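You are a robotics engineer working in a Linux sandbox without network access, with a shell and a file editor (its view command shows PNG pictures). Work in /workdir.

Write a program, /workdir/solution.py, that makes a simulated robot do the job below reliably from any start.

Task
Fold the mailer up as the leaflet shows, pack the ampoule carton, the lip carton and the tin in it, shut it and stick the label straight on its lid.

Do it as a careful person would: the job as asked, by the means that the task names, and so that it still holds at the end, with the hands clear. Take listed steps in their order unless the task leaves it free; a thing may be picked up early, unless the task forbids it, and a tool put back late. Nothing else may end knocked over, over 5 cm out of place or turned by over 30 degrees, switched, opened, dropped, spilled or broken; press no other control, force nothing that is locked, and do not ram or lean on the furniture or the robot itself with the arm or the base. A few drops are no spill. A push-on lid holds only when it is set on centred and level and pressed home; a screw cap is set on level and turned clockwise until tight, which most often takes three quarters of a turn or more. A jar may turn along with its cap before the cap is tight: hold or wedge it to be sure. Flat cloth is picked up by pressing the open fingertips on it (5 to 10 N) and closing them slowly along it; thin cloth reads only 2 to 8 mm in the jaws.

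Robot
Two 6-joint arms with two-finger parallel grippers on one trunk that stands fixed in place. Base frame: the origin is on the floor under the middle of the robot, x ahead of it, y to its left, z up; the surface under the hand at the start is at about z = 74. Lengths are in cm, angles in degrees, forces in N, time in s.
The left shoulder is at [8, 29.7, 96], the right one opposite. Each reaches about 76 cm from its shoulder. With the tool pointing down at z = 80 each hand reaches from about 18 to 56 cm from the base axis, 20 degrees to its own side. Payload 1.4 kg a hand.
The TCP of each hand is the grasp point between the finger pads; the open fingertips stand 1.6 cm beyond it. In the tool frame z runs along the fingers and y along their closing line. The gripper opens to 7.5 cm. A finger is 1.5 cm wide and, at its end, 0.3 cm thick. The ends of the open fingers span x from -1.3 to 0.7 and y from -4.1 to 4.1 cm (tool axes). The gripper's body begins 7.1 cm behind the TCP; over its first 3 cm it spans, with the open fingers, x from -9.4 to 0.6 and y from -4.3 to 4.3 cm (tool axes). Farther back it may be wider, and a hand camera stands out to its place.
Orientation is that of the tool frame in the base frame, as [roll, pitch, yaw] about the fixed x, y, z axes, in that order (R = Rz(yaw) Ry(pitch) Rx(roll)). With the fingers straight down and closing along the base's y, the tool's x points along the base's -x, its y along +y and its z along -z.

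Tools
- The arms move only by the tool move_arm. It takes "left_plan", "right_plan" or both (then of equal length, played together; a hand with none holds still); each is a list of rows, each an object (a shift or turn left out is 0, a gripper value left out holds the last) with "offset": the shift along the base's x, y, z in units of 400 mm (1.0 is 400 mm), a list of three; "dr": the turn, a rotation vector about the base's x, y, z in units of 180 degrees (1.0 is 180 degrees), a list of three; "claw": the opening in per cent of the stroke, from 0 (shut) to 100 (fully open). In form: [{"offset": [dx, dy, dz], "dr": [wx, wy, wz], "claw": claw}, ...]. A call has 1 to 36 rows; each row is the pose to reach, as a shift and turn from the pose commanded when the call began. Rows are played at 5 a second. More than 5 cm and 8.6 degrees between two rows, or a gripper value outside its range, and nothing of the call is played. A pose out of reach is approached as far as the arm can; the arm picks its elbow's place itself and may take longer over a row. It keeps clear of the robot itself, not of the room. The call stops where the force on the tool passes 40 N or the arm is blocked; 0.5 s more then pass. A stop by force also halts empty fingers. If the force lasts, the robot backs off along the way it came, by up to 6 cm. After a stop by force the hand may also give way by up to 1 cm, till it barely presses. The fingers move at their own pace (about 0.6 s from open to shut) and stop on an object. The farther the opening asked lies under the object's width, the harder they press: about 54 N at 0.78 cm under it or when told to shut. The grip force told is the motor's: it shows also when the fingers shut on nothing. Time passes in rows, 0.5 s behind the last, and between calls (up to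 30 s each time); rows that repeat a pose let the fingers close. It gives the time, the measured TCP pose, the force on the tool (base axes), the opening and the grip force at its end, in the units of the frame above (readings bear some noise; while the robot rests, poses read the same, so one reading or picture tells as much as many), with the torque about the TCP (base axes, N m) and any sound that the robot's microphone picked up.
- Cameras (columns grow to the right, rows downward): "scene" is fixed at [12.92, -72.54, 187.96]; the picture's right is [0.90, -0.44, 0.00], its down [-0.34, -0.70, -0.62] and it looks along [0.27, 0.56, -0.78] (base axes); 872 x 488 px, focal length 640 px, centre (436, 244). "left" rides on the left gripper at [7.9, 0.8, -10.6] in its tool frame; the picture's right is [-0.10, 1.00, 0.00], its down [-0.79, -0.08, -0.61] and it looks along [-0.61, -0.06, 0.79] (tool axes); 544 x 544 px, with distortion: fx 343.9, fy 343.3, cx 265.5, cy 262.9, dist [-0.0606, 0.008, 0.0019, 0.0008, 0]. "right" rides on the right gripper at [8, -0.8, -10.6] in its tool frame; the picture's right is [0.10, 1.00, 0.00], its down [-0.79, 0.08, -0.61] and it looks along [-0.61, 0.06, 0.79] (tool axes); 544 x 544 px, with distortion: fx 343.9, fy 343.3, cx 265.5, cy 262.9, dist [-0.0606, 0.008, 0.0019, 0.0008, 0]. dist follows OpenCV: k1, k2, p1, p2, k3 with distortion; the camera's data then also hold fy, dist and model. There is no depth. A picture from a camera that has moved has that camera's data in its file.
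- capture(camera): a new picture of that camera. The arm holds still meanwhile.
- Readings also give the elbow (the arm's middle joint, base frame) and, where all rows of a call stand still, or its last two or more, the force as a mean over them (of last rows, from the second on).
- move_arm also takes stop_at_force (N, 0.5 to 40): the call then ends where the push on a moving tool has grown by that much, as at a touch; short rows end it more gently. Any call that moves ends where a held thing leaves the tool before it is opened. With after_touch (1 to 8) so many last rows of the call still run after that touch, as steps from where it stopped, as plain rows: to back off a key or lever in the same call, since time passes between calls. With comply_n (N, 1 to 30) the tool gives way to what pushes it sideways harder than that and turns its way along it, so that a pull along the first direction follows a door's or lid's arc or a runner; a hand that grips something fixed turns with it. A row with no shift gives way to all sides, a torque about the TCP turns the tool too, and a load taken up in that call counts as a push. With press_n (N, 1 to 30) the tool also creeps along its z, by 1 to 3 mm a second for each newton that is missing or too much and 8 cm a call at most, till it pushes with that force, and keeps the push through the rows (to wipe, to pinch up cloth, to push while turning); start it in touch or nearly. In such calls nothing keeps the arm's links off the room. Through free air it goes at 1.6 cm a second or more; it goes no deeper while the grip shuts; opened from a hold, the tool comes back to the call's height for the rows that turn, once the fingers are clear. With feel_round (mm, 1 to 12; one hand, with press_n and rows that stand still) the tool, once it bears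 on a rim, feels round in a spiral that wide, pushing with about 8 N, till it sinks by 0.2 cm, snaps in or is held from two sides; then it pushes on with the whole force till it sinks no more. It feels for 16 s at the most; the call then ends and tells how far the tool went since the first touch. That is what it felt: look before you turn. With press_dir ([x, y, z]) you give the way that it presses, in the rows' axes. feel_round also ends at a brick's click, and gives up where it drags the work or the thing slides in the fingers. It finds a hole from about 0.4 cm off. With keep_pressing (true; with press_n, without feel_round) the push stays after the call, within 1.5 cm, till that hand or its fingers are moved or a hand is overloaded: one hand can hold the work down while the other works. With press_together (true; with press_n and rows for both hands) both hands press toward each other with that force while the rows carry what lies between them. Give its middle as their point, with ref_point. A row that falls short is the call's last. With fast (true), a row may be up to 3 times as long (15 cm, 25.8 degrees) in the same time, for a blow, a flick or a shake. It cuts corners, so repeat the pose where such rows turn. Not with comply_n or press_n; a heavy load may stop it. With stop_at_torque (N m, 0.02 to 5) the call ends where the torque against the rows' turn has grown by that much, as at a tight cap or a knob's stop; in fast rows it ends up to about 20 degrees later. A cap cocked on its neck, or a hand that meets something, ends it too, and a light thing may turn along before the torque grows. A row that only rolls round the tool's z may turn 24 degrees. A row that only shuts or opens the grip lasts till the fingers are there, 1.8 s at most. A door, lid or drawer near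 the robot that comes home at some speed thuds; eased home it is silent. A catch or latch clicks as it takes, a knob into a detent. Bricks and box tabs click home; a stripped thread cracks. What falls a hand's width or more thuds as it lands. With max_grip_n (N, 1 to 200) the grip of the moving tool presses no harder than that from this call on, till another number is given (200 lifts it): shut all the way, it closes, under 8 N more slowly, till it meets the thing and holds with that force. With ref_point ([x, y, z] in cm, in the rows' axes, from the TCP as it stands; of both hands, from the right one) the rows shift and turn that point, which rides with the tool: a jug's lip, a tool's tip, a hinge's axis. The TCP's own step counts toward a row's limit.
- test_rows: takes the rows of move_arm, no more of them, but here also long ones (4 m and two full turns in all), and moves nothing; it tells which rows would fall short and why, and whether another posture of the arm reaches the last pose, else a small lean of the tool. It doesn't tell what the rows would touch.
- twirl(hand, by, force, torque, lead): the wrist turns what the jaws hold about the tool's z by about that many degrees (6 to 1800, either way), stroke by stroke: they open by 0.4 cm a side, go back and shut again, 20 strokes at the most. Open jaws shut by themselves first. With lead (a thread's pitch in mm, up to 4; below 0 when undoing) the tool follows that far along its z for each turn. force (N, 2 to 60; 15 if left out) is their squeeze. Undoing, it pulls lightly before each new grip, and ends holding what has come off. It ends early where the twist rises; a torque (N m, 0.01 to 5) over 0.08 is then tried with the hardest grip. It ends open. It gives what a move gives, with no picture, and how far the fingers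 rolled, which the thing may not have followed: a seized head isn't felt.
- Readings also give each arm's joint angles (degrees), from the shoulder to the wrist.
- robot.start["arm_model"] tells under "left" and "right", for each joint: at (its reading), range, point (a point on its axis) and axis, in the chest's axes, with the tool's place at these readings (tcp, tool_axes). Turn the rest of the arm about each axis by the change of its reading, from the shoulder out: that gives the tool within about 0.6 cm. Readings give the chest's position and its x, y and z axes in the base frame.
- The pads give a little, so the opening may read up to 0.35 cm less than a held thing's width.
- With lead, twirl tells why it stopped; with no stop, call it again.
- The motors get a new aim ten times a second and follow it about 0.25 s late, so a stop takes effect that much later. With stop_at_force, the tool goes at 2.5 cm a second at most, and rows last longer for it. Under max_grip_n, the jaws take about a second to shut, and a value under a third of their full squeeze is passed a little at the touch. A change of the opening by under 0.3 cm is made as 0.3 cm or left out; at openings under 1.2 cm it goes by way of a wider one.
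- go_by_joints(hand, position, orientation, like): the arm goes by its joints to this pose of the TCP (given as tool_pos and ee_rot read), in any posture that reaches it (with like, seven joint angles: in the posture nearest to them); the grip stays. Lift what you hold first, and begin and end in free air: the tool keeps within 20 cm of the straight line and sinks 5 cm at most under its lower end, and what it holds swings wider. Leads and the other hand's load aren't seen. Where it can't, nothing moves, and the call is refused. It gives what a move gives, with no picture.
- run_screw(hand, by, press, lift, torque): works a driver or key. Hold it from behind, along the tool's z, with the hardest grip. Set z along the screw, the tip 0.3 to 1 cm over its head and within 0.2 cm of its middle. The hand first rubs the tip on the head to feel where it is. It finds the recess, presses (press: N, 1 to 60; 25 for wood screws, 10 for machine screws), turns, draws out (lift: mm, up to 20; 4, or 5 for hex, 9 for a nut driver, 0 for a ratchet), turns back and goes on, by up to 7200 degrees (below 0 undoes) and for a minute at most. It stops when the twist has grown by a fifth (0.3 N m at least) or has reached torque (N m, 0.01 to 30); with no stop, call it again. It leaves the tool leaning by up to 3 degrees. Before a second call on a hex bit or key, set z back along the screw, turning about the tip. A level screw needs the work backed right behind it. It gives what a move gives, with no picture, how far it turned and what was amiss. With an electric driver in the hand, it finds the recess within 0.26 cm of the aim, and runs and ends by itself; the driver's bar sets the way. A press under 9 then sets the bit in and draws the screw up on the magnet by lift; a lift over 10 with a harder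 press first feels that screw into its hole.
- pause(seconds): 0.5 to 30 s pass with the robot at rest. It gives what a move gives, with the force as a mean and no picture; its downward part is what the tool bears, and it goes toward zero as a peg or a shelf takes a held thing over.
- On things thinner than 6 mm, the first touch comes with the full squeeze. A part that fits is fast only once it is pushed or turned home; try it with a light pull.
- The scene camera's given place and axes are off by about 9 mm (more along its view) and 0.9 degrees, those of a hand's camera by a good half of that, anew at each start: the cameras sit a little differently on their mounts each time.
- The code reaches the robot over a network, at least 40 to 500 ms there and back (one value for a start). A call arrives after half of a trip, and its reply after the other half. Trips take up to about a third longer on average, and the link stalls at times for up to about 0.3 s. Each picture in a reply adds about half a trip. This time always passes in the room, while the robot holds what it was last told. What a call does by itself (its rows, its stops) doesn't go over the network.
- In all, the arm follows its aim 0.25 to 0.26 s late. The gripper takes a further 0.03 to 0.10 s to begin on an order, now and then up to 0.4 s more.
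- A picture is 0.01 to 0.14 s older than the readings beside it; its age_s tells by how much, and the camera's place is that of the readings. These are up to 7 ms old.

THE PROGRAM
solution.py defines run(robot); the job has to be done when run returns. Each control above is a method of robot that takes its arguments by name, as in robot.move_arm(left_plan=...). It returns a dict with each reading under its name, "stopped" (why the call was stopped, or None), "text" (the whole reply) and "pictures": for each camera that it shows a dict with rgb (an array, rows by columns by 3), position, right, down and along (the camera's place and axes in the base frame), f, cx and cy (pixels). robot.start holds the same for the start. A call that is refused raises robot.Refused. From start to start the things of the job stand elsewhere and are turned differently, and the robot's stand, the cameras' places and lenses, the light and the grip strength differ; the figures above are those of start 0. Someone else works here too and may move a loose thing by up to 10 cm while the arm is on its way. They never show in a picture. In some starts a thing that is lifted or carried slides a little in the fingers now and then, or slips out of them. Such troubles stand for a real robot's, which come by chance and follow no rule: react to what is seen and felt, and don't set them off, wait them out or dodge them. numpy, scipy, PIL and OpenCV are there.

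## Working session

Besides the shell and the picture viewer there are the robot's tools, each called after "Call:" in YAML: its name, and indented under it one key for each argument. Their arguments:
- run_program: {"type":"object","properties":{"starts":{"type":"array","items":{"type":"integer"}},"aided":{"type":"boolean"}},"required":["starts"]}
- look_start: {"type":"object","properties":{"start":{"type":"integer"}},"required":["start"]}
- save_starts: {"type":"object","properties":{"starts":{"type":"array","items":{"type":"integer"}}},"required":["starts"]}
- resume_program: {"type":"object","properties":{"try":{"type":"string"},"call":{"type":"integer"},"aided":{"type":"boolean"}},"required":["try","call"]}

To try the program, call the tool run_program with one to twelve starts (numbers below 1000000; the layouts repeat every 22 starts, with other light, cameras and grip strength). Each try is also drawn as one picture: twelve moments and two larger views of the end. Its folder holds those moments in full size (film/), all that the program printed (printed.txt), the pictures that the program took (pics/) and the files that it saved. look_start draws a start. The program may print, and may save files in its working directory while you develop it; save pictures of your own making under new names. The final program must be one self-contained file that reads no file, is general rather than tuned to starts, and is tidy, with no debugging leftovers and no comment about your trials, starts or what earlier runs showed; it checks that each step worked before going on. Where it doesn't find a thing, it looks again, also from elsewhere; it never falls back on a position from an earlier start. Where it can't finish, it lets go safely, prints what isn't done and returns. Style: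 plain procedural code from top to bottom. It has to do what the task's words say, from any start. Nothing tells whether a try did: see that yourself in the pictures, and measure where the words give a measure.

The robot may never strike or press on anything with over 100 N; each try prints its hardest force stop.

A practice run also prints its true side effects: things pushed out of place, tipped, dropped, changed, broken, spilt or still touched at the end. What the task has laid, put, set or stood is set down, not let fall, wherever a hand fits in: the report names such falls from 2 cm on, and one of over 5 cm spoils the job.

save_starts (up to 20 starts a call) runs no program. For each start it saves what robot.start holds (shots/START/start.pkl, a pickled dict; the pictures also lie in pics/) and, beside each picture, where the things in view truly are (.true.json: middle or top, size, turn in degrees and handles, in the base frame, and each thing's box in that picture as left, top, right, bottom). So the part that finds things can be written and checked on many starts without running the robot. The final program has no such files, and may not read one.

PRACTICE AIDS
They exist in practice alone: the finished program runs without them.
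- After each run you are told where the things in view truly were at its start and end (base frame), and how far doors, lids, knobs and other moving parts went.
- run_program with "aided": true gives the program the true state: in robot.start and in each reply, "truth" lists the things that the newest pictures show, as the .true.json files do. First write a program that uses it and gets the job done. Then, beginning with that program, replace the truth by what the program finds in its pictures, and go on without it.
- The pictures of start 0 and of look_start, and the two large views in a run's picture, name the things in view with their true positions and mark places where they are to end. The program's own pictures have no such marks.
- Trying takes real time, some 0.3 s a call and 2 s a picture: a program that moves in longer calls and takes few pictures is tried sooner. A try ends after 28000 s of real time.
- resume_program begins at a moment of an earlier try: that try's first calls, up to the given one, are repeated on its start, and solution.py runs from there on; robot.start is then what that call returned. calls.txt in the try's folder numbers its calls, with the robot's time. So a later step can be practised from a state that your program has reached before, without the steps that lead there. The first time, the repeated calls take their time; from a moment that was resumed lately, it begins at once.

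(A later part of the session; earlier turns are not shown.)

```bash
cd /workdir; for r in runs/080_start*; do echo "=== $r"; grep -A1 -E "TEXT" $r/log.txt | grep -v "^--" | sed 's/the force on the tool passed its limit at/F/; s/(the readings.*measured one//; s/ | .*//; s/err [-0-9. ]* F/F/' | cut -c1-130 | paste - - | sed 's/   TEXT //; s/\t/ > /' | cut -c1-200 | grep -v "heard: click" | head -12; grep -E "^END" $r/log.txt | sed 's/.*{/{/' | cut -c1-230; done
```

```text
=== runs/080_start10
#373 roll_side r tip 9.8 3.5 1.0 F 3 -2 28 g1.36 > stopped in row 25 (left hand): F 40 N  [] [0.4, -0.4, 0.2] [0.5, 1.2, 0.3]
#546 press_label l tip -4.1 -3.7 7.7 F -0 1 -3 g0.0 > 
{'ampoule carton': ([39.3, 4.1, 75.1], -176.0), 'lip carton': ([38.3, 3.9, 76.7], 92.0), 'tin': ([39.0, 3.6, 78.3], -124.0), 'label': ([37.8, 1.2, 80.9], -90.0)}
=== runs/080_start12
stopped in row 4 (right hand): F 40 N  [] [1.8, 0.6, 0.1] [0.7, 0.4, 1.5] > #201 pry l tip 23.9 -0.2 0.0 F 7 -2 2 g0.0
stopped in row 7 (right hand): F 40 N  [] [0.7, -0.1, 2.1] [-0.4, -1.1, -0.1] > #274 pry r tip 26.1 -0.2 -0.1 F 0 1 10 g0.0
stopped in row 6 (left hand): the held thing left the tool; the commanded pose is now the measured one [] [4.7, 0.7, 0.8]  > #384 take_good l tip 35.0 19.7 9.4 F 1 5 1 g1.93
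stopped in row 10 (left hand): F 40 N  [] [0.4, -0.3, -0.4] [0.2, 0.4, -0.2] > #499 lay_label l tip -1.6 2.2 7.3 F 3 -3 8 g0.0
{'ampoule carton': ([39.7, 3.6, 75.1], -180.0), 'lip carton': ([39.2, 3.3, 76.7], 91.0), 'tin': ([39.6, 3.4, 78.3], -133.0), 'label': ([38.2, 0.4, 80.9], -88.0)}
=== runs/080_start16
stopped in row 21 (left hand): F 40 N  [] [0.7, -1.0, 1.2] [-0.4, -0.6, 0.3] > #495 press_label l tip -4.0 -3.6 7.7 F -0 0 -3 g0.0
{'ampoule carton': ([39.5, 2.3, 75.1], 2.0), 'lip carton': ([38.6, 2.9, 76.7], -89.0), 'tin': ([39.2, 2.3, 78.3], 52.0), 'label': ([38.2, -0.4, 80.9], -89.0)}
=== runs/080_start18
stopped in row 4 (left hand): F 40 N  [] [2.8, -0.5, 0.2] [1.6, 1.8, 0.2] > #250 pry r tip 23.9 0.1 0.2 F 8 -5 4 g0.0
stopped in row 10 (left hand): F 40 N  [] [0.1, 0.6, 0.1] [1.0, -0.1, 0.8] > #447 lay_label l tip -1.7 2.2 7.3 F 2 -1 11 g0.0
{'ampoule carton': ([39.0, 1.0, 75.1], 3.0), 'lip carton': ([38.9, 1.5, 76.7], -86.0), 'tin': ([39.7, 1.1, 78.3], 57.0), 'label': ([37.7, -0.8, 80.9], -88.0)}
=== runs/080_start19
stopped in row 4 (right hand): F 40 N  [] [2.6, 0.1, 0.0] [0.9, 0.1, 0.7] > #140 pry l tip 14.7 8.2 -0.0 F 8 -6 2 g0.0
{'ampoule carton': ([39.7, 0.4, 75.1], -179.0), 'lip carton': ([39.3, 0.7, 76.7], 91.0), 'tin': ([39.9, 0.3, 78.3], -82.0), 'label': ([38.2, -1.8, 80.9], -90.0)}
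=== runs/080_start2
stopped in row 3 (left hand): F 40 N  [] [-0.4, 1.4, -0.5] [-0.1, 0.4, -0.2] >    TEXT stopped in row 4 (left hand): the held thing left the tool; the commanded pose is now the measured one [] [0.0, -
#274 roll_side l tip 9.7 3.0 1.1 F 2 -2 25 g1.39 > stopped in row 2 (right hand): the held thing left the tool; the commanded pose is now the measured one [] [-0.5, -0.3, 0.
stopped in row 9 (left hand): F 40 N  [] [0.0, 0.1, 0.2] [0.1, 0.1, 0.9] > #505 press_label l tip -3.9 -3.6 7.6 F 0 -0 -3 g0.0
{'ampoule carton': ([39.9, 0.0, 75.1], -179.0), 'lip carton': ([39.1, 0.2, 76.7], 90.0), 'tin': ([39.6, 0.2, 78.3], -13.0), 'label': ([38.9, -2.7, 80.9], -89.0)}
=== runs/080_start20
stopped in row 10 (left hand): the arm was blocked; the commanded pose is now the measured one [] [-0.9, 0.2, 1.5] [0.7, - > #256 roll_side l tip 9.6 4.1 1.1 F 0 -3 24 g1.68
#258 roll_side l tip 9.5 3.9 0.9 F 2 -1 25 g1.37 > stopped in row 4 (left hand): F 40 N  [] [-0.5, 0.4, 2.3] [-0.7, -1.3, -0.7]
#329 roll_side r tip 9.6 3.6 1.4 F 3 -0 25 g0.98 > stopped in row 13 (left hand): F 40 N  [] [0.2, 1.1, 0.2] [-0.4, 0.6, -0.4]
#508 press_label l tip -4.2 -3.4 7.9 F -0 0 -3 g0.0 > 
{'ampoule carton': ([39.4, 5.1, 75.1], -179.0), 'lip carton': ([39.3, 4.6, 76.7], 90.0), 'tin': ([39.4, 4.7, 78.3], -154.0), 'label': ([38.7, 1.7, 80.9], -88.0)}
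=== runs/080_start3
stopped in row 3 (right hand): F 40 N  [] [0.5, -0.5, 0.5] [1.1, 0.4, 0.2] > #306 roll_side r tip 10.0 3.7 2.2 F 3 -1 13 g1.54
stopped in row 10 (left hand): F 40 N  [] [0.9, 0.2, 0.1] [-0.5, -0.7, 0.2] > #473 lay_label l tip -1.9 2.3 7.3 F 1 5 10 g0.0
{'ampoule carton': ([40.6, -0.6, 75.1], -2.0), 'lip carton': ([40.5, -0.6, 76.7], -89.0), 'tin': ([40.4, -0.5, 78.3], 174.0), 'label': ([39.5, -3.7, 80.9], -91.0)}
=== runs/080_start4
stopped in row 5 (right hand): F 40 N  [] [-2.1, 0.7, 0.0] [0.8, 1.0, 1.9] > #178 pry l tip 23.6 -0.2 0.1 F 6 -1 2 g0.0
stopped in row 3 (right hand): the held thing left the tool; the commanded pose is now the measured one [] [-0.5, -0.7, 0. > #277 roll_side r tip 9.3 3.2 1.3 F 4 -2 26 g1.31
stopped in row 3 (right hand): the held thing left the tool; the commanded pose is now the measured one [] [1.2, -1.0, 1.0 > #279 roll_side r tip 9.6 3.4 1.4 F -2 2 23 g0.85
{'ampoule carton': ([39.2, 2.1, 75.1], 180.0), 'lip carton': ([38.8, 2.1, 76.7], 91.0), 'tin': ([39.1, 2.1, 78.3], -37.0), 'label': ([38.2, -0.7, 80.9], -89.0)}
=== runs/080_start6
stopped in row 7 (left hand): F 40 N  [] [0.6, 0.4, 0.2] [0.6, -0.4, -0.8] > #211 pry l tip 26.1 -0.2 -0.1 F 3 -1 9 g0.0
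{'ampoule carton': ([39.6, -3.1, 75.1], -177.0), 'lip carton': ([38.4, -1.8, 76.7], -90.0), 'tin': ([39.3, -3.1, 78.3], -80.0), 'label': ([37.9, -5.7, 80.9], -90.0)}
=== runs/080_start8
stopped in row 5 (left hand): F 40 N  [] [2.9, -0.3, 1.4] [-2.6, -2.1, 0.7] > #119 pry r tip 14.5 8.3 0.1 F 3 2 3 g0.0
stopped in row 7 (right hand): F 40 N  [] [0.1, -0.4, 1.7] [-0.4, -0.3, 0.3] > #278 pry r tip 26.2 -0.5 0.0 F 1 -3 10 g0.0
stopped in row 7 (right hand): F 40 N  [] [0.1, 0.4, -0.3] [-0.7, 0.0, 1.0] > #295 roll_side r tip 23.7 3.4 0.3 F 12 -5 8 g0.0
stopped in row 10 (left hand): F 40 N  [] [1.3, -0.3, 0.5] [-0.3, -0.6, 0.4] > #463 lay_label l tip -1.3 2.0 7.3 F 2 -2 9 g0.0
{'ampoule carton': ([38.5, 3.5, 75.1], -175.0), 'lip carton': ([37.9, 3.8, 76.7], -84.0), 'tin': ([38.7, 3.4, 78.3], -79.0), 'label': ([37.5, 0.6, 80.9], -85.0)}
=== runs/080_start9
stopped in row 4 (left hand): F 40 N  [] [-2.9, 1.9, 1.6] [2.0, -0.4, 1.3] > #20 drag l tip 10.6 -3.4 1.0 F -2 3 -3 g0.0
stopped in row 19 (right hand): F 43 N  [] [4.9, -1.0, 0.2] [-1.2, -0.1, 2.8] > #62 fold_front_wall r tip 2.2 -1.1 1.4 F 2 -8 25 g0.0
stopped in row 10 (left hand): the arm was blocked; the commanded pose is now the measured one [] [1.3, -1.8, 0.6] [1.3, 0 > #274 roll_side l tip 9.4 3.8 1.1 F 3 -3 27 g1.92
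stopped in row 3 (left hand): F 40 N  [] [1.1, -0.6, 0.7] [-0.1, -0.3, -0.3] > #324 pry r tip 24.1 -0.2 0.1 F 7 -2 1 g0.0
stopped in row 5 (right hand): the held thing left the tool; the commanded pose is now the measured one [] [0.3, -1.0, -0. > #536 take_label r tip 38.4 6.1 12.6 F 0 1 0 g0.0
 ['right hand out of reach, approached as far as the arm can: row 19 (row 19: the arm would meet the other arm; short by 2 >    TEXT  ['right hand out of reach, approached as far as the arm can: row 1
  TRAVEL left lay_label room -3.0 margin 2 cloud 12.0 ball 39 row 29/30 at [-1.  1.  7.] table 26.4 beam 16.8 arm -2.0 > stopped in row 1 (right hand): F 41 N  [] [0.7, 0.5, -0.2] [-2.4, 1.0, 2.4]
stopped in row 4 (right hand): F 42 N  [] [-0.7, 1.2, -0.3] [-0.7, 0.3, -0.3] >    TEXT stopped in row 4 (right hand): F 42 N  [] [-2.5, 0.4, -0.4] [-3.2, 0.2, 1.9]
#579 take_label r tip 38.7 5.2 6.5 F -0 -3 2 g1.89 > 
{'ampoule carton': ([37.9, 1.2, 75.1], 180.0), 'lip carton': ([37.3, 2.0, 76.7], 92.0), 'tin': ([37.9, 1.5, 78.3], -23.0), 'label': ([49.2, -36.6, 81.5], -76.0)}
```

```bash
cd /workdir && cat src/60_label.py; awk '/take_label t=/{p=1} p' runs/080_start9/log.txt | cut -c1-210 | sed 's/ | [0-9].*//' | head -60
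```

```text
# ---------------------------------------------------------------- the label

LABEL_U, LID_TOP = 2.1, WALL + CARD
# How the right hand holds the label by its faces: its yaw and spin, and the fingertips' place on the label.
Hold = namedtuple('Hold', 'yaw spin u v')


def at_label(pose, height, hold, tilt, gap, ahead=0.0, back=0.0):
    R = about(X, -tilt) @ tool(0, 90, -hold.yaw, hold.spin)
    level = R[:, 2] * (1, 1, 0)
    return at('right', (hold.u, hold.v + ahead, height) - back * level / length(level), R, gap, pose=pose)


def label_taking_ways(hold, tilt):
    return [at_label(S.places['label'], FEEDER_TOP + up, hold, tilt, gap, back=back)
            for gap, back, up in ((4, 4, 0.5), (4, 0, 0.3), (0, 0, 0.3), (0, 0, 6))]


def label_place():
    return np.array([*placed(S.mailer, (LABEL_U, 0, 0))[:2], S.mailer[2]])


def label_laying_ways(hold, tilt):
    """The label's far edge meets the lid first, and the fingers come down in an arc about it."""
    def way(angle, gap=0.0, back=0.0, up=0.0):
        c, s = np.multiply(cos_sin(angle), LABEL_HALF[1] - hold.v)
        return at_label(label_place(), LID_TOP + s + up, hold, tilt, gap, LABEL_HALF[1] - hold.v - c, back)
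    return SimpleNamespace(over=[way(tilt + 5, up=3), way(tilt + 5, up=1.3)], down=[way(angle) for angle in np.linspace(tilt + 5, 7, 6)],
                           leave=[way(7, 1), way(7, 1, 3), way(7, 1, 3, 6)])


def plan_label_laying(hold):
    cloud = obstacles(without=['lid', 'label'])
    return min((trouble('right', joined(label_laying_ways(hold, tilt)), cloud, None) + 0.08 * tilt, tilt) for tilt in (30, 40, 50))


def take_label():
    """Looks at the label from close by, pinches the end that stands out from the feeder and peels it off."""
    for _ in range(3):
        before = S.places['label']
        chosen = choose('right', lambda forward, back: [at('right', (0, -back, 17), tool(0, forward), FULL_GAP, pose=(*before[:2], -90))],
                        obstacles(), None, forward=(0, 10, 20), back=(6, 9))
        arrive({'right': at('right', (0, -chosen['back'], 17), tool(0, chosen['forward']), FULL_GAP, pose=(*before[:2], -90)),
                'left': parked('left', 0)})
        if not find_label([picture('right')]):
            raise Failed('the label is no longer where it was')
        if length(S.places['label'][:2] - before[:2]) < 3:
            break
    cloud, options = obstacles(without=['label', 'feeder']), []
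    for yaw, spin in product((0, 20, -20, 40, -40), (90, -90)):
        hold = Hold(yaw, spin, 1.7 * cos_sin(yaw)[1], 1.3 - LABEL_HALF[1])
        cost, tilt = min((trouble('right', label_taking_ways(hold, tilt), cloud, None) + 0.15 * max(tilt, 22), tilt) for tilt in (15, 22, 30, 40))
        options.append((cost + plan_label_laying(hold)[0] + 0.03 * abs(yaw), hold, tilt))
    _, hold, tilt = min(options)
    ways = label_taking_ways(hold, tilt)
    travel('right', ways[0])
    stroke('right', ways[1:2])
    stroke('right', ways[2:3], settle=3, max_grip_n=200)
    S.held['right'], S.taken_along, S.load['right'] = hold, ways, np.array([(-1.5, 0, 4, 2), (1.5, 0, 4, 2)])
    stroke('right', ways[3:], carrying=True)


def label_in_hand(view, hold):
    """The hold that a picture of the label in the right hand shows, or None. The label droops a little."""
    tips, spread = as_true('right', reading('right')), np.array([6, 0.6, 0.6, 5])

    def corners(change):
        yaw, u, v, droop = change + (hold.yaw, hold.u, hold.v, 5)
        return tips.p + (LABEL_CORNERS - (u, v, 0)) @ (tips.R @ tool(0, 90, -yaw, hold.spin).T @ about(X, -droop)).T

    def misses(change, pixels):
        return misses_of(view, corners(change), pixels)
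    for patch in patches(view.colours['white'], 600, 4):
        pixels = own_outline(view, patch)
        pixels = pixels[misses(np.zeros(4), pixels) < 60]
        if len(pixels) > 80:
            change = least_squares(lambda change: np.r_[misses(change, pixels), 4 * change / spread], np.zeros(4),
                                   x_scale=spread, loss='soft_l1').x
            if (abs(misses(change, pixels)) < 4).mean() > 0.6:
                return Hold(hold.yaw + change[0], hold.spin, hold.u + change[1], hold.v + change[2])
    return None


def on_label(u, v, R, up=0.0, force=0.0, gap=0.0):
    return at('left', (-u, v, LID_TOP + dip(R) + up), R, gap, (0, 0, -force), pose=label_place())


def lay_label():
    """The left hand looks how the label sits in the right one, and pins its far end while the right hand draws out."""
    tilt = plan_label_laying(S.held['right'])[1]
    ways = label_laying_ways(S.held['right'], tilt)

    def watching(lean, u, v):
        return [on_label(u, v, tool(lean, 0, 0, 90), 12, gap=FULL_GAP)]

    def pinning(lean, yaw):
        R = tool(lean, 0, yaw, 90)
        return [on_label(-5, 2.5, R, 7), on_label(0, 2.5, R, 2.5), on_label(0, 2.5, R, 0.5), on_label(0, 2.5, R, 0, 6)]
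    travel('right', ways.over[0], carrying=True)
    travel('left', watching(**choose('left', watching, obstacles(), standing('right'), lean=(10, 20, 30), u=(-3, -6), v=(3, 5)))[0])
    S.load['right'] = NO_LOAD
    hold = label_in_hand(look('left'), S.held['right'])
    if hold is None:
        if find_label(look_from(LOOKOUTS[:1])):
            forget_load('right')
            raise Failed('the label stayed on the feeder')
        travel('right', ways.over[0])
    else:
        ways = label_laying_ways(hold, tilt)
    stroke('right', ways.over, carrying=True)
    chosen = choose('left', pinning, obstacles(without=['lid']), swept('right', ways.down + ways.leave), lean=(25, 35, 45, 55), yaw=(0, -15, -30))
    travel('left', pinning(**chosen)[0])
    stroke('right', ways.down, cm=0.6)
    stroke('left', pinning(**chosen)[1:])
    forget_load('right')
    S.label_laid = True
    stroke('right', ways.leave, cm=0.6)
    stroke('left', pinning(**chosen)[2:0:-1])


def press_label():
    """Dabs the label down all over, and looks whether it lies straight in its place."""
    park('right')
    dabs = ((0.8, 0), (0.1, 0), (0, 7), (0, 7), (0.1, 0), (0.8, 0))
    R = choose('left', lambda R: [on_label(u, v, R, 0, 7) for u, v in product((-2, 2), (-3.3, 3.3))], obstacles(without=['lid']), None,
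               R=[tool(lean, 0, 0, 90) for lean in (25, 35, 15)])['R']
    travel('left', on_label(0, 3.3, R, 2.5))
    stroke('left', [on_label(u, v, R, *dab) for u, v in product((0, -2, 2), np.linspace(3.3, -3.3, 6)) for dab in dabs])
    let_go('left')
    travel('left', on_label(-4, 0, tool(10, 0, 0, 90), 12, gap=FULL_GAP))
    view = look('left', {'lid': (91, 70)})
    fits = [fitted_body(view, LABEL_CORNERS + LID_TOP * Z, patch) for patch in patches(view.colours['white'], 600, 4)]
    pose, share = max([(None, 0), *fits], key=lambda pair: pair[1])
    if share < 0.3 or length(pose[:2] - label_place()[:2]) > 2 or abs(wrap(pose[2] - S.mailer[2], 180)) > 6:
        print('The label is not seen to lie straight in its place.')
    S.label_pressed = True


def label_next():
    """Takes the next step with the label. Tells whether there was one left."""
    if S.label_pressed:
        return False
    if S.label_laid:
        press_label()
    elif S.held:
        lay_label()
    else:
        take_label()
    return True
== 501_take_label t=836.0
#504 cap r 36.9,1.0,-88 t0 lbe:90 lfe:90 liw:93 llW:91 low:90 lwT:86 row:90 rwT:80
   label True [ 42.65 -36.96 -92.  ] [ 42.1 -36.4 -92. ]
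#506 take_label r tip 37.8 0.7 7.8 err -0.4 -0.3 -0.0 F 1 -3 1 g3.92
#507 take_label r tip 37.8 0.6 7.7 err -0.3 -0.3 -0.1 F -1 -3 1 g0.0
#508 take_label r tip 37.8 0.8 13.9 err -0.3 -0.2 0.4 F 1 -1 -3 g0.0
== 508_lay_label t=857.2
  TRAVEL right lay_label room 0.5 margin 13 cloud 0.5 ball 56 row 0/22 at [39.  4.  8.] table 16.0 beam 9.0 arm 19.7
#510 true_up r tip 2.2 -0.6 15.0 err -0.5 0.2 0.2 F -2 -0 1 g0.0
#512 cap l 36.9,1.0,-88 t0 bw:91 fw:89 lwT:86 l:91 rfe:90 riw:100 rlW:103 row:90 rwT:80 tf:88
   fit l ok sh 0.53 st 0.00 n808 cam 0.0 0.0 M 37.3 0.7 -88 (d 0.4 -0.3 -0.5)
   in hand Hold(yaw=20, spin=90, u=np.float64(0.5814342436536368), v=np.float64(-2.7)) None {'name': 'label', 'centre': [47.4, -36.4, 81.5], 'size': [6.0, 8.0, 0.0], 'yaw': -80.0, 'tilt': 0, 'foot_top_z': [81.5
#515 cap l 36.9,1.0,-88 t0 lbe:90 lfe:90 liw:93 llW:91 low:90 lwT:86 rfe:90 rwT:80
#516 cap r 36.9,1.0,-88 t0 lbe:90 lfe:90 liw:93 llW:91 low:90 lwT:86 rfe:90 rwT:80
   label True [ 47.77 -36.87 -80.08] [ 47.4 -36.4 -80. ]
PRINT Trying again, as the label stayed on the feeder.
#517 back_off l tip 32.4 -3.7 25.8 err -0.0 -0.1 -0.1 F 0 3 2 g7.51
#517 back_off r tip 34.1 -5.3 26.4 err 0.2 -0.0 0.0 F -0 0 -1 g0.0
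#520 cap l 36.9,1.0,-88 t0 lbe:90 lfe:90 liw:93 llW:91 low:90 lwT:86 rfe:90 rwT:80
#521 cap r 36.9,1.0,-88 t0 lbe:90 lfe:90 liw:93 llW:91 low:90 lwT:86 rfe:90 rwT:80
#524 cap l 36.9,1.0,-88 t0 lfe:90 liw:93 llW:91 low:90 lwT:86 rfe:90 riw:100 rlW:103 row:90 rwT:80
#525 cap r 36.9,1.0,-88 t0 lfe:90 liw:93 llW:91 low:90 lwT:86 rfe:90 riw:100 rlW:103 row:90 rwT:80
#528 cap l 36.9,1.0,-88 t0 lbe:90 lfe:90 liw:93 llW:91 low:90 lwT:86 riw:100 rlW:103 row:90 rwT:80
#529 cap r 36.9,1.0,-88 t0 lbe:90 lfe:90 liw:93 llW:91 low:90 lwT:86 riw:100 rlW:103 row:90 rwT:80
   fit r ok sh 0.77 st 0.01 n713 cam 0.1 0.2 M 37.1 0.6 -87 (d 0.2 -0.4 0.9)
   fit l ok sh 0.80 st 0.00 n694 cam 0.1 0.2 M 37.1 0.5 -87 (d 0.2 -0.5 0.7)
   fit l ok sh 0.68 st 0.01 n345 cam 0.1 0.1 M 37.2 0.6 -87 (d 0.3 -0.4 0.6)
   fit r ok sh 0.80 st 0.01 n265 cam 0.0 0.1 M 37.2 0.5 -87 (d 0.3 -0.5 0.7)
   fit r ok sh 0.69 st 0.01 n226 cam 0.0 0.1 M 37.2 0.5 -87 (d 0.3 -0.5 0.6)
   label True [ 47.87 -36.49 -78.94] [ 47.4 -36.4 -80. ]
== 529_take_label t=895.3
#532 cap r 36.9,1.0,-88 t0 lbe:90 lfe:90 liw:93 llW:91 low:90 lwT:86 l:91 rwT:80
   label True [ 48.13 -36.87 -79.41] [ 47.4 -36.4 -80. ]
#534 take_label r tip 38.4 4.4 5.9 err 0.8 -2.1 -1.9 F -2 -7 3 g4.0
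#535 take_label r tip 39.7 4.0 6.7 err 2.1 -2.4 -1.1 F -2 -12 2 g0.89
   TEXT stopped in row 5 (right hand): the held thing left the tool; the commanded pose is now the measured one [] [0.3, -1.0, -0.7] [1.4, -0.1, 0.4]
#536 take_label r tip 38.4 6.1 12.6 err 0.8 -0.4 -0.9 F 0 1 0 g0.0
PRINT Trying again, as a hand was stopped on its way.
#537 back_off l tip 26.9 -5.1 20.0 err 0.0 0.0 0.0 F -0 0 -1 g0.0
#537 back_off r tip 38.4 6.1 12.6 err -0.0 0.0 -0.0 F -0 -1 0 g0.0
#538 back_off r tip 36.1 -1.4 19.2 err -0.2 0.2 0.4 F 1 3 -0 g0.0
#541 cap l 36.9,1.0,-88 t0 lfe:90 liw:93 llW:91 low:90 lwT:86 rfe:90 row:90 rwT:80
#542 cap r 36.9,1.0,-88 t0 lfe:90 liw:93 llW:91 low:90 lwT:86 rfe:90 row:90 rwT:80
#545 cap l 36.9,1.0,-88 t0 lfe:90 liw:93 llW:91 low:90 lwT:86 rfe:90 riw:100 rlW:103 row:90 rwT:80
#546 cap r 36.9,1.0,-88 t0 lfe:90 liw:93 llW:91 low:90 lwT:86 rfe:90 riw:100 rlW:103 row:90 rwT:80
#549 cap l 36.9,1.0,-88 t0 lfe:90 liw:93 llW:91 low:90 lwT:86 rfe:90 riw:100 rlW:103 row:90 rwT:80
#550 cap r 36.9,1.0,-88 t0 lfe:90 liw:93 llW:91 low:90 lwT:86 rfe:90 riw:100 rlW:103 row:90 rwT:80
   fit r ok sh 0.78 st 0.00 n662 cam 0.1 0.2 M 37.1 0.7 -87 (d 0.2 -0.3 0.9)
   fit l ok sh 0.83 st 0.00 n571 cam 0.1 0.2 M 37.2 0.4 -87 (d 0.3 -0.6 0.7)
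   fit l ok sh 0.82 st 0.00 n269 cam 0.0 0.0 M 37.2 0.4 -87 (d 0.3 -0.6 0.6)
   fit r ok sh 0.68 st 0.00 n236 cam 0.0 0.0 M 37.2 0.5 -87 (d 0.3 -0.5 0.5)
   fit r ok sh 0.75 st 0.01 n206 cam 0.0 0.1 M 37.3 0.4 -87 (d 0.4 -0.6 0.7)
   label True [ 48.44 -36.39 -77.73] [ 47.9 -36.5 -78. ]
== 550_lay_label t=941.8
  TRAVEL right lay_label room -3.0 margin 6 cloud 3.0 ball 55 row 18/19 at [2. 2. 7.] table 15.4 beam 5.5 arm -2.0
   TEXT  ['right hand out of reach, approached as far as the arm can: row 19 (row 19: the arm would meet the other arm; short by 2.4 cm and 0.0 degrees)'] [-2.7, 1.2, -1.7] [-1.5, -5.0, 0.0]
   TEXT  ['right hand out of reach, approached as far as the arm can: row 1 (row 1: the arm would meet the other arm; short by 2.5 cm and 0.0 degrees)'] [-2.8, 2.4, -1.7] [-1.5, -5.1, 0.1]
  TRAVEL left lay_label room -3.0 margin 2 cloud 12.0 ball 39 row 29/30 at [-1.  1.  7.] table 26.4 beam 16.8 arm -2.0
#554 cap l 36.9,1.0,-88 t0 bw:91 fw:89 lwT:86 l:91 rfe:90 riw:100 rlW:103 row:90 rwT:80 tf:88
   fit l ok sh 0.62 st 0.00 n518 cam 0.0 0.0 M 37.5 0.7 -87 (d 0.6 -0.3 0.9)
```

```bash
cd /workdir && wc src/*.py && cat src/60_label.py
```

```text
   335   2030  14955 src/10_arm.py
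   259   1604  12353 src/20_mailer.py
   250   1655  13211 src/30_vision.py
   262   1678  13113 src/35_look.py
   348   2610  18968 src/40_fold.py
    88    537   4242 src/42_slide.py
    93    542   4585 src/44_ears.py
   163    937   7568 src/45_walls.py
   142    842   6506 src/50_pack.py
   129    753   6017 src/55_lid.py
   151    873   7259 src/60_label.py
    84    408   3582 src/70_run.py
  2304  14469 112359 total


# ---------------------------------------------------------------- the label

LABEL_U, LID_TOP = 2.1, WALL + CARD
# How the right hand holds the label by its faces: its yaw and spin, and the fingertips' place on the label.
Hold = namedtuple('Hold', 'yaw spin u v')


def at_label(pose, height, hold, tilt, gap, ahead=0.0, back=0.0):
    R = about(X, -tilt) @ tool(0, 90, -hold.yaw, hold.spin)
    level = R[:, 2] * (1, 1, 0)
    return at('right', (hold.u, hold.v + ahead, height) - back * level / length(level), R, gap, pose=pose)


def label_taking_ways(hold, tilt):
    return [at_label(S.places['label'], FEEDER_TOP + up, hold, tilt, gap, back=back)
            for gap, back, up in ((4, 4, 0.5), (4, 0, 0.3), (0, 0, 0.3), (0, 0, 6))]


def label_place():
    return np.array([*placed(S.mailer, (LABEL_U, 0, 0))[:2], S.mailer[2]])


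def label_laying_ways(hold, tilt):
    """The label's far edge meets the lid first, and the fingers come down in an arc about it."""
    def way(angle, gap=0.0, back=0.0, up=0.0):
        c, s = np.multiply(cos_sin(angle), LABEL_HALF[1] - hold.v)
        return at_label(label_place(), LID_TOP + s + up, hold, tilt, gap, LABEL_HALF[1] - hold.v - c, back)
    return SimpleNamespace(over=[way(tilt + 5, up=3), way(tilt + 5, up=1.3)], down=[way(angle) for angle in np.linspace(tilt + 5, 7, 6)],
                           leave=[way(7, 1), way(7, 1, 3), way(7, 1, 3, 6)])


def plan_label_laying(hold):
    cloud = obstacles(without=['lid', 'label'])
    return min((trouble('right', joined(label_laying_ways(hold, tilt)), cloud, None) + 0.08 * tilt, tilt) for tilt in (30, 40, 50))


def take_label():
    """Looks at the label from close by, pinches the end that stands out from the feeder and peels it off."""
    for _ in range(3):
        before = S.places['label']
        chosen = choose('right', lambda forward, back: [at('right', (0, -back, 17), tool(0, forward), FULL_GAP, pose=(*before[:2], -90))],
                        obstacles(), None, forward=(0, 10, 20), back=(6, 9))
        arrive({'right': at('right', (0, -chosen['back'], 17), tool(0, chosen['forward']), FULL_GAP, pose=(*before[:2], -90)),
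                'left': parked('left', 0)})
        if not find_label([picture('right')]):
            raise Failed('the label is no longer where it was')
        if length(S.places['label'][:2] - before[:2]) < 3:
            break
    cloud, options = obstacles(without=['label', 'feeder']), []
    for yaw, spin in product((0, 20, -20, 40, -40), (90, -90)):
        hold = Hold(yaw, spin, 1.7 * cos_sin(yaw)[1], 1.3 - LABEL_HALF[1])
        cost, tilt = min((trouble('right', label_taking_ways(hold, tilt), cloud, None) + 0.15 * max(tilt, 22), tilt) for tilt in (15, 22, 30, 40))
        options.append((cost + plan_label_laying(hold)[0] + 0.03 * abs(yaw), hold, tilt))
    _, hold, tilt = min(options)
    ways = label_taking_ways(hold, tilt)
    travel('right', ways[0])
    stroke('right', ways[1:2])
    stroke('right', ways[2:3], settle=3, max_grip_n=200)
    S.held['right'], S.taken_along, S.load['right'] = hold, ways, np.array([(-1.5, 0, 4, 2), (1.5, 0, 4, 2)])
    stroke('right', ways[3:], carrying=True)


def label_in_hand(view, hold):
    """The hold that a picture of the label in the right hand shows, or None. The label droops a little."""
    tips, spread = as_true('right', reading('right')), np.array([6, 0.6, 0.6, 5])

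    def corners(change):
        yaw, u, v, droop = change + (hold.yaw, hold.u, hold.v, 5)
        return tips.p + (LABEL_CORNERS - (u, v, 0)) @ (tips.R @ tool(0, 90, -yaw, hold.spin).T @ about(X, -droop)).T

    def misses(change, pixels):
        return misses_of(view, corners(change), pixels)
    for patch in patches(view.colours['white'], 600, 4):
        pixels = own_outline(view, patch)
        pixels = pixels[misses(np.zeros(4), pixels) < 60]
        if len(pixels) > 80:
            change = least_squares(lambda change: np.r_[misses(change, pixels), 4 * change / spread], np.zeros(4),
                                   x_scale=spread, loss='soft_l1').x
            if (abs(misses(change, pixels)) < 4).mean() > 0.6:
                return Hold(hold.yaw + change[0], hold.spin, hold.u + change[1], hold.v + change[2])
    return None


def on_label(u, v, R, up=0.0, force=0.0, gap=0.0):
    return at('left', (-u, v, LID_TOP + dip(R) + up), R, gap, (0, 0, -force), pose=label_place())


def lay_label():
    """The left hand looks how the label sits in the right one, and pins its far end while the right hand draws out."""
    tilt = plan_label_laying(S.held['right'])[1]
    ways = label_laying_ways(S.held['right'], tilt)

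    def watching(lean, u, v):
        return [on_label(u, v, tool(lean, 0, 0, 90), 12, gap=FULL_GAP)]

    def pinning(lean, yaw):
        R = tool(lean, 0, yaw, 90)
        return [on_label(-5, 2.5, R, 7), on_label(0, 2.5, R, 2.5), on_label(0, 2.5, R, 0.5), on_label(0, 2.5, R, 0, 6)]
    travel('right', ways.over[0], carrying=True)
    travel('left', watching(**choose('left', watching, obstacles(), standing('right'), lean=(10, 20, 30), u=(-3, -6), v=(3, 5)))[0])
    S.load['right'] = NO_LOAD
    hold = label_in_hand(look('left'), S.held['right'])
    if hold is None:
        if find_label(look_from(LOOKOUTS[:1])):
            forget_load('right')
            raise Failed('the label stayed on the feeder')
        travel('right', ways.over[0])
    else:
        ways = label_laying_ways(hold, tilt)
    stroke('right', ways.over, carrying=True)
    chosen = choose('left', pinning, obstacles(without=['lid']), swept('right', ways.down + ways.leave), lean=(25, 35, 45, 55), yaw=(0, -15, -30))
    travel('left', pinning(**chosen)[0])
    stroke('right', ways.down, cm=0.6)
    stroke('left', pinning(**chosen)[1:])
    forget_load('right')
    S.label_laid = True
    stroke('right', ways.leave, cm=0.6)
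    stroke('left', pinning(**chosen)[2:0:-1])


def press_label():
    """Dabs the label down all over, and looks whether it lies straight in its place."""
    park('right')
    dabs = ((0.8, 0), (0.1, 0), (0, 7), (0, 7), (0.1, 0), (0.8, 0))
    R = choose('left', lambda R: [on_label(u, v, R, 0, 7) for u, v in product((-2, 2), (-3.3, 3.3))], obstacles(without=['lid']), None,
               R=[tool(lean, 0, 0, 90) for lean in (25, 35, 15)])['R']
    travel('left', on_label(0, 3.3, R, 2.5))
    stroke('left', [on_label(u, v, R, *dab) for u, v in product((0, -2, 2), np.linspace(3.3, -3.3, 6)) for dab in dabs])
    let_go('left')
    travel('left', on_label(-4, 0, tool(10, 0, 0, 90), 12, gap=FULL_GAP))
    view = look('left', {'lid': (91, 70)})
    fits = [fitted_body(view, LABEL_CORNERS + LID_TOP * Z, patch) for patch in patches(view.colours['white'], 600, 4)]
    pose, share = max([(None, 0), *fits], key=lambda pair: pair[1])
    if share < 0.3 or length(pose[:2] - label_place()[:2]) > 2 or abs(wrap(pose[2] - S.mailer[2], 180)) > 6:
        print('The label is not seen to lie straight in its place.')
    S.label_pressed = True


def label_next():
    """Takes the next step with the label. Tells whether there was one left."""
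    if S.label_pressed:
        return False
    if S.label_laid:
        press_label()
    elif S.held:
        lay_label()
    else:
        take_label()
    return True
```

```bash
cd /workdir && cat src/70_run.py && cat dev/all.py && cat dev/mk
```

```text
# ---------------------------------------------------------------- the job

def set_up(robot):
    S.robot, S.reply, S.clicks, S.wariness, S.label_laid, S.label_pressed = robot, robot.start, 0, 0.0, False, False
    S.aim, S.lead, S.held, S.places, S.unsure, S.packed, S.latched = {}, {}, {}, {}, [], [], set()
    S.error, S.mount, S.cast, S.load, S.bears_at = (dict.fromkeys(HANDS, value) for value in (NO_ERROR, np.zeros(3), np.zeros(2), NO_LOAD, 0))
    S.mailer, S.folds, S.clutter = np.zeros(3), dict.fromkeys(NAMES[1:], 0.0), np.zeros((0, 3))
    S.sent, S.doubt = {hand: reading(hand) for hand in HANDS}, first_doubt()
    for hand in HANDS:
        stay(hand)


def back_off():
    """Both hands stop pushing, let go of the mailer and draw back the way that has the most room."""
    gaps = {}
    for hand in HANDS:
        stay(hand)
        gap, S.bears_at[hand] = reading(hand).gap, 0
        if lost_good(hand) and not isinstance(S.held.get(hand), Hold):
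            forget_load(hand)
        gaps[hand] = 0 if hand in S.held else min(gap + 1.8 * (gap > 0.01), FULL_GAP)
    move({hand: [S.aim[hand]._replace(gap=gaps[hand])] for hand in HANDS}, settle=3, max_grip_n=22 if S.held else 200)
    for hand in sorted(HANDS, key=lambda hand: -S.aim[hand].p[2]):
        here, cloud, other = S.aim[hand], obstacles(), standing(OTHER[hand])

        def crowding(shift):
            arm = swept(hand, [here, shifted(here, shift)])
            return (np.maximum(2 - room_for(arm, cloud, other), 0) ** 2).mean() + 9 * max(-limit_margin(arm.q), 0)
        if here.p[2] < TABLE + 18:
            shifts = [up * Z - back * here.R[:, 2] for up, back in ((9, 0), (5, 5), (2, 9), (0, 10), (5, 0))]
            move({hand: [shifted(here, min(shifts, key=crowding))]}, cm=1.5)


def put_back():
    """What a hand still holds is set down where it was taken."""
    for hand in list(S.held):
        *open_ways, gripping, lifted = S.taken_along
        travel(hand, lifted)
        stroke(hand, [gripping])
        forget_load(hand)
        grip(hand, open_ways[-1].gap)
        stroke(hand, open_ways[::-1])


def see_through(take_step, look_first, most_failures):
    """Takes steps until none is left. After one that fails, the hands let go and the table is looked over anew."""
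    failures, upset = 0, False
    for _ in range(18 + most_failures):
        try:
            if upset:
                back_off()
            if upset or look_first:
                survey()
            S.unsure, upset, look_first = [], False, False
            if not take_step():
                return
        except (Failed, S.robot.Refused) as failure:
            failures, upset = failures + 1, True
            if failures > most_failures:
                raise Failed(failure)
            print(f'Trying again, as {failure}.')
    raise Failed('it took too many steps')


STAGES = [('folding the mailer', fold_next, True, 8), ('packing', pack_next, True, 8),
          ('shutting the lid', shut_next, False, 4), ('sticking the label on', label_next, False, 4)]


def run(robot):
    set_up(robot)
    for number, (_, *stage) in enumerate(STAGES):
        try:
            see_through(*stage)
        except Failed as failure:
            print(f'Stopped, as {failure}. Not done: {", ".join(what for what, *_ in STAGES[number:])}.')
            break
    try:
        back_off()
        put_back()
        arrive({hand: parked(hand, S.aim[hand].gap) for hand in HANDS})
    except (Failed, robot.Refused) as failure:
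        print(f'The hands could not be drawn right back, as {failure}.')
_run = run
def run(robot):
    global STAGES
    if RESUME:
        _begin = globals()['set_up']
        def resumed(robot):
            _begin(robot)
            STAGES[0] = (*STAGES[0][:2], False, 8)
        globals()['set_up'] = resumed
    STAGES = [(*s[:3], min(s[3], FAILS)) for s in STAGES]
    try: _run(robot); log('END', S.reply['time_s'], angles(S.reply), {k: (T[k]['centre'], T[k]['yaw']) for k in (*GOODS, 'label') if k in T})
    except Stop: log('STOPPED')
FAILS = 3
#!/usr/bin/env python3
"""mk TEST [-r cp.pkl] [-d starts...] [-u]: builds solution.py from src + dev aids, and dry-runs it"""
import sys,glob,base64,subprocess,os
os.chdir('/workdir'); a=sys.argv[1:]
parts=sorted(glob.glob('src/*.py'))+['dev/aid.py']+[a[0]]
s=''.join(open(p).read() for p in parts)
if '-r' in a:
    import pickle,re
    cps={}
    for f in a[a.index('-r')+1:]:
        if not f.endswith('.pkl'): break
        name=f.split('/')[-1][3:-4]; t=float(re.search('== '+name+' t=([0-9.]+)',open(os.path.dirname(f)+'/log.txt').read())[1])
        cps[t]=base64.b64encode(open(f,'rb').read()); print(f.split('/')[-2],name,t)
    s+='RESUME = %r\n'%cps
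s+='''if DRY:
    run(Dry(int(sys.argv[1]))); builtins.print('dry ok', S.reply['time_s'], 's', S.robot.n, 'calls', len(S.robot.looks), 'looks')
'''
open('solution.py','w').write(s); compile(s,'solution.py','exec')
if '-d' in a:
    for k in a[a.index('-d')+1:]:
        if not k.isdigit(): break
        r=subprocess.run(['python3','solution.py',k]+(['-v'] if '-v' in a else []),capture_output=True,text=True)
        print('--- start',k); print('\n'.join(l for l in r.stdout.split('\n') if l and ' cap ' not in l and 'CHECKP' not in l)+r.stderr[-1200:])
```

```bash
cd /workdir && grep -n "== " runs/080_start9/log.txt | tail -20; awk '/== take_label/{f=1} f' runs/080_start9/log.txt | head -60 | cut -c1-260
```

```text
14:== 012_fold_front_wall t=18.8
96:== 065_fold_front_ear_right t=109.4
145:== 112_fold_front_ear_left t=170.9
184:== 149_fold_back_ear_right t=215.3
222:== 183_fold_back_ear_left t=274.0
242:== 200_build_left_wall t=304.0
336:== 288_build_right_wall t=461.4
440:== 385_take_good_ampoule_carton t=636.5
449:== 393_lay_good_left_ampoule_carton t=651.9
460:== 400_take_good_lip_carton t=665.9
469:== 408_lay_good_left_lip_carton t=686.6
481:== 416_take_good_tin t=702.2
489:== 423_lay_good_left_tin t=717.6
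499:== 430_fold_lid_flaps t=729.3
563:== 492_shut_lid t=812.5
573:== 501_take_label t=836.0
579:== 508_lay_label t=857.2
603:== 529_take_label t=895.3
626:== 550_lay_label t=941.8
652:== 571_take_label t=984.5
```

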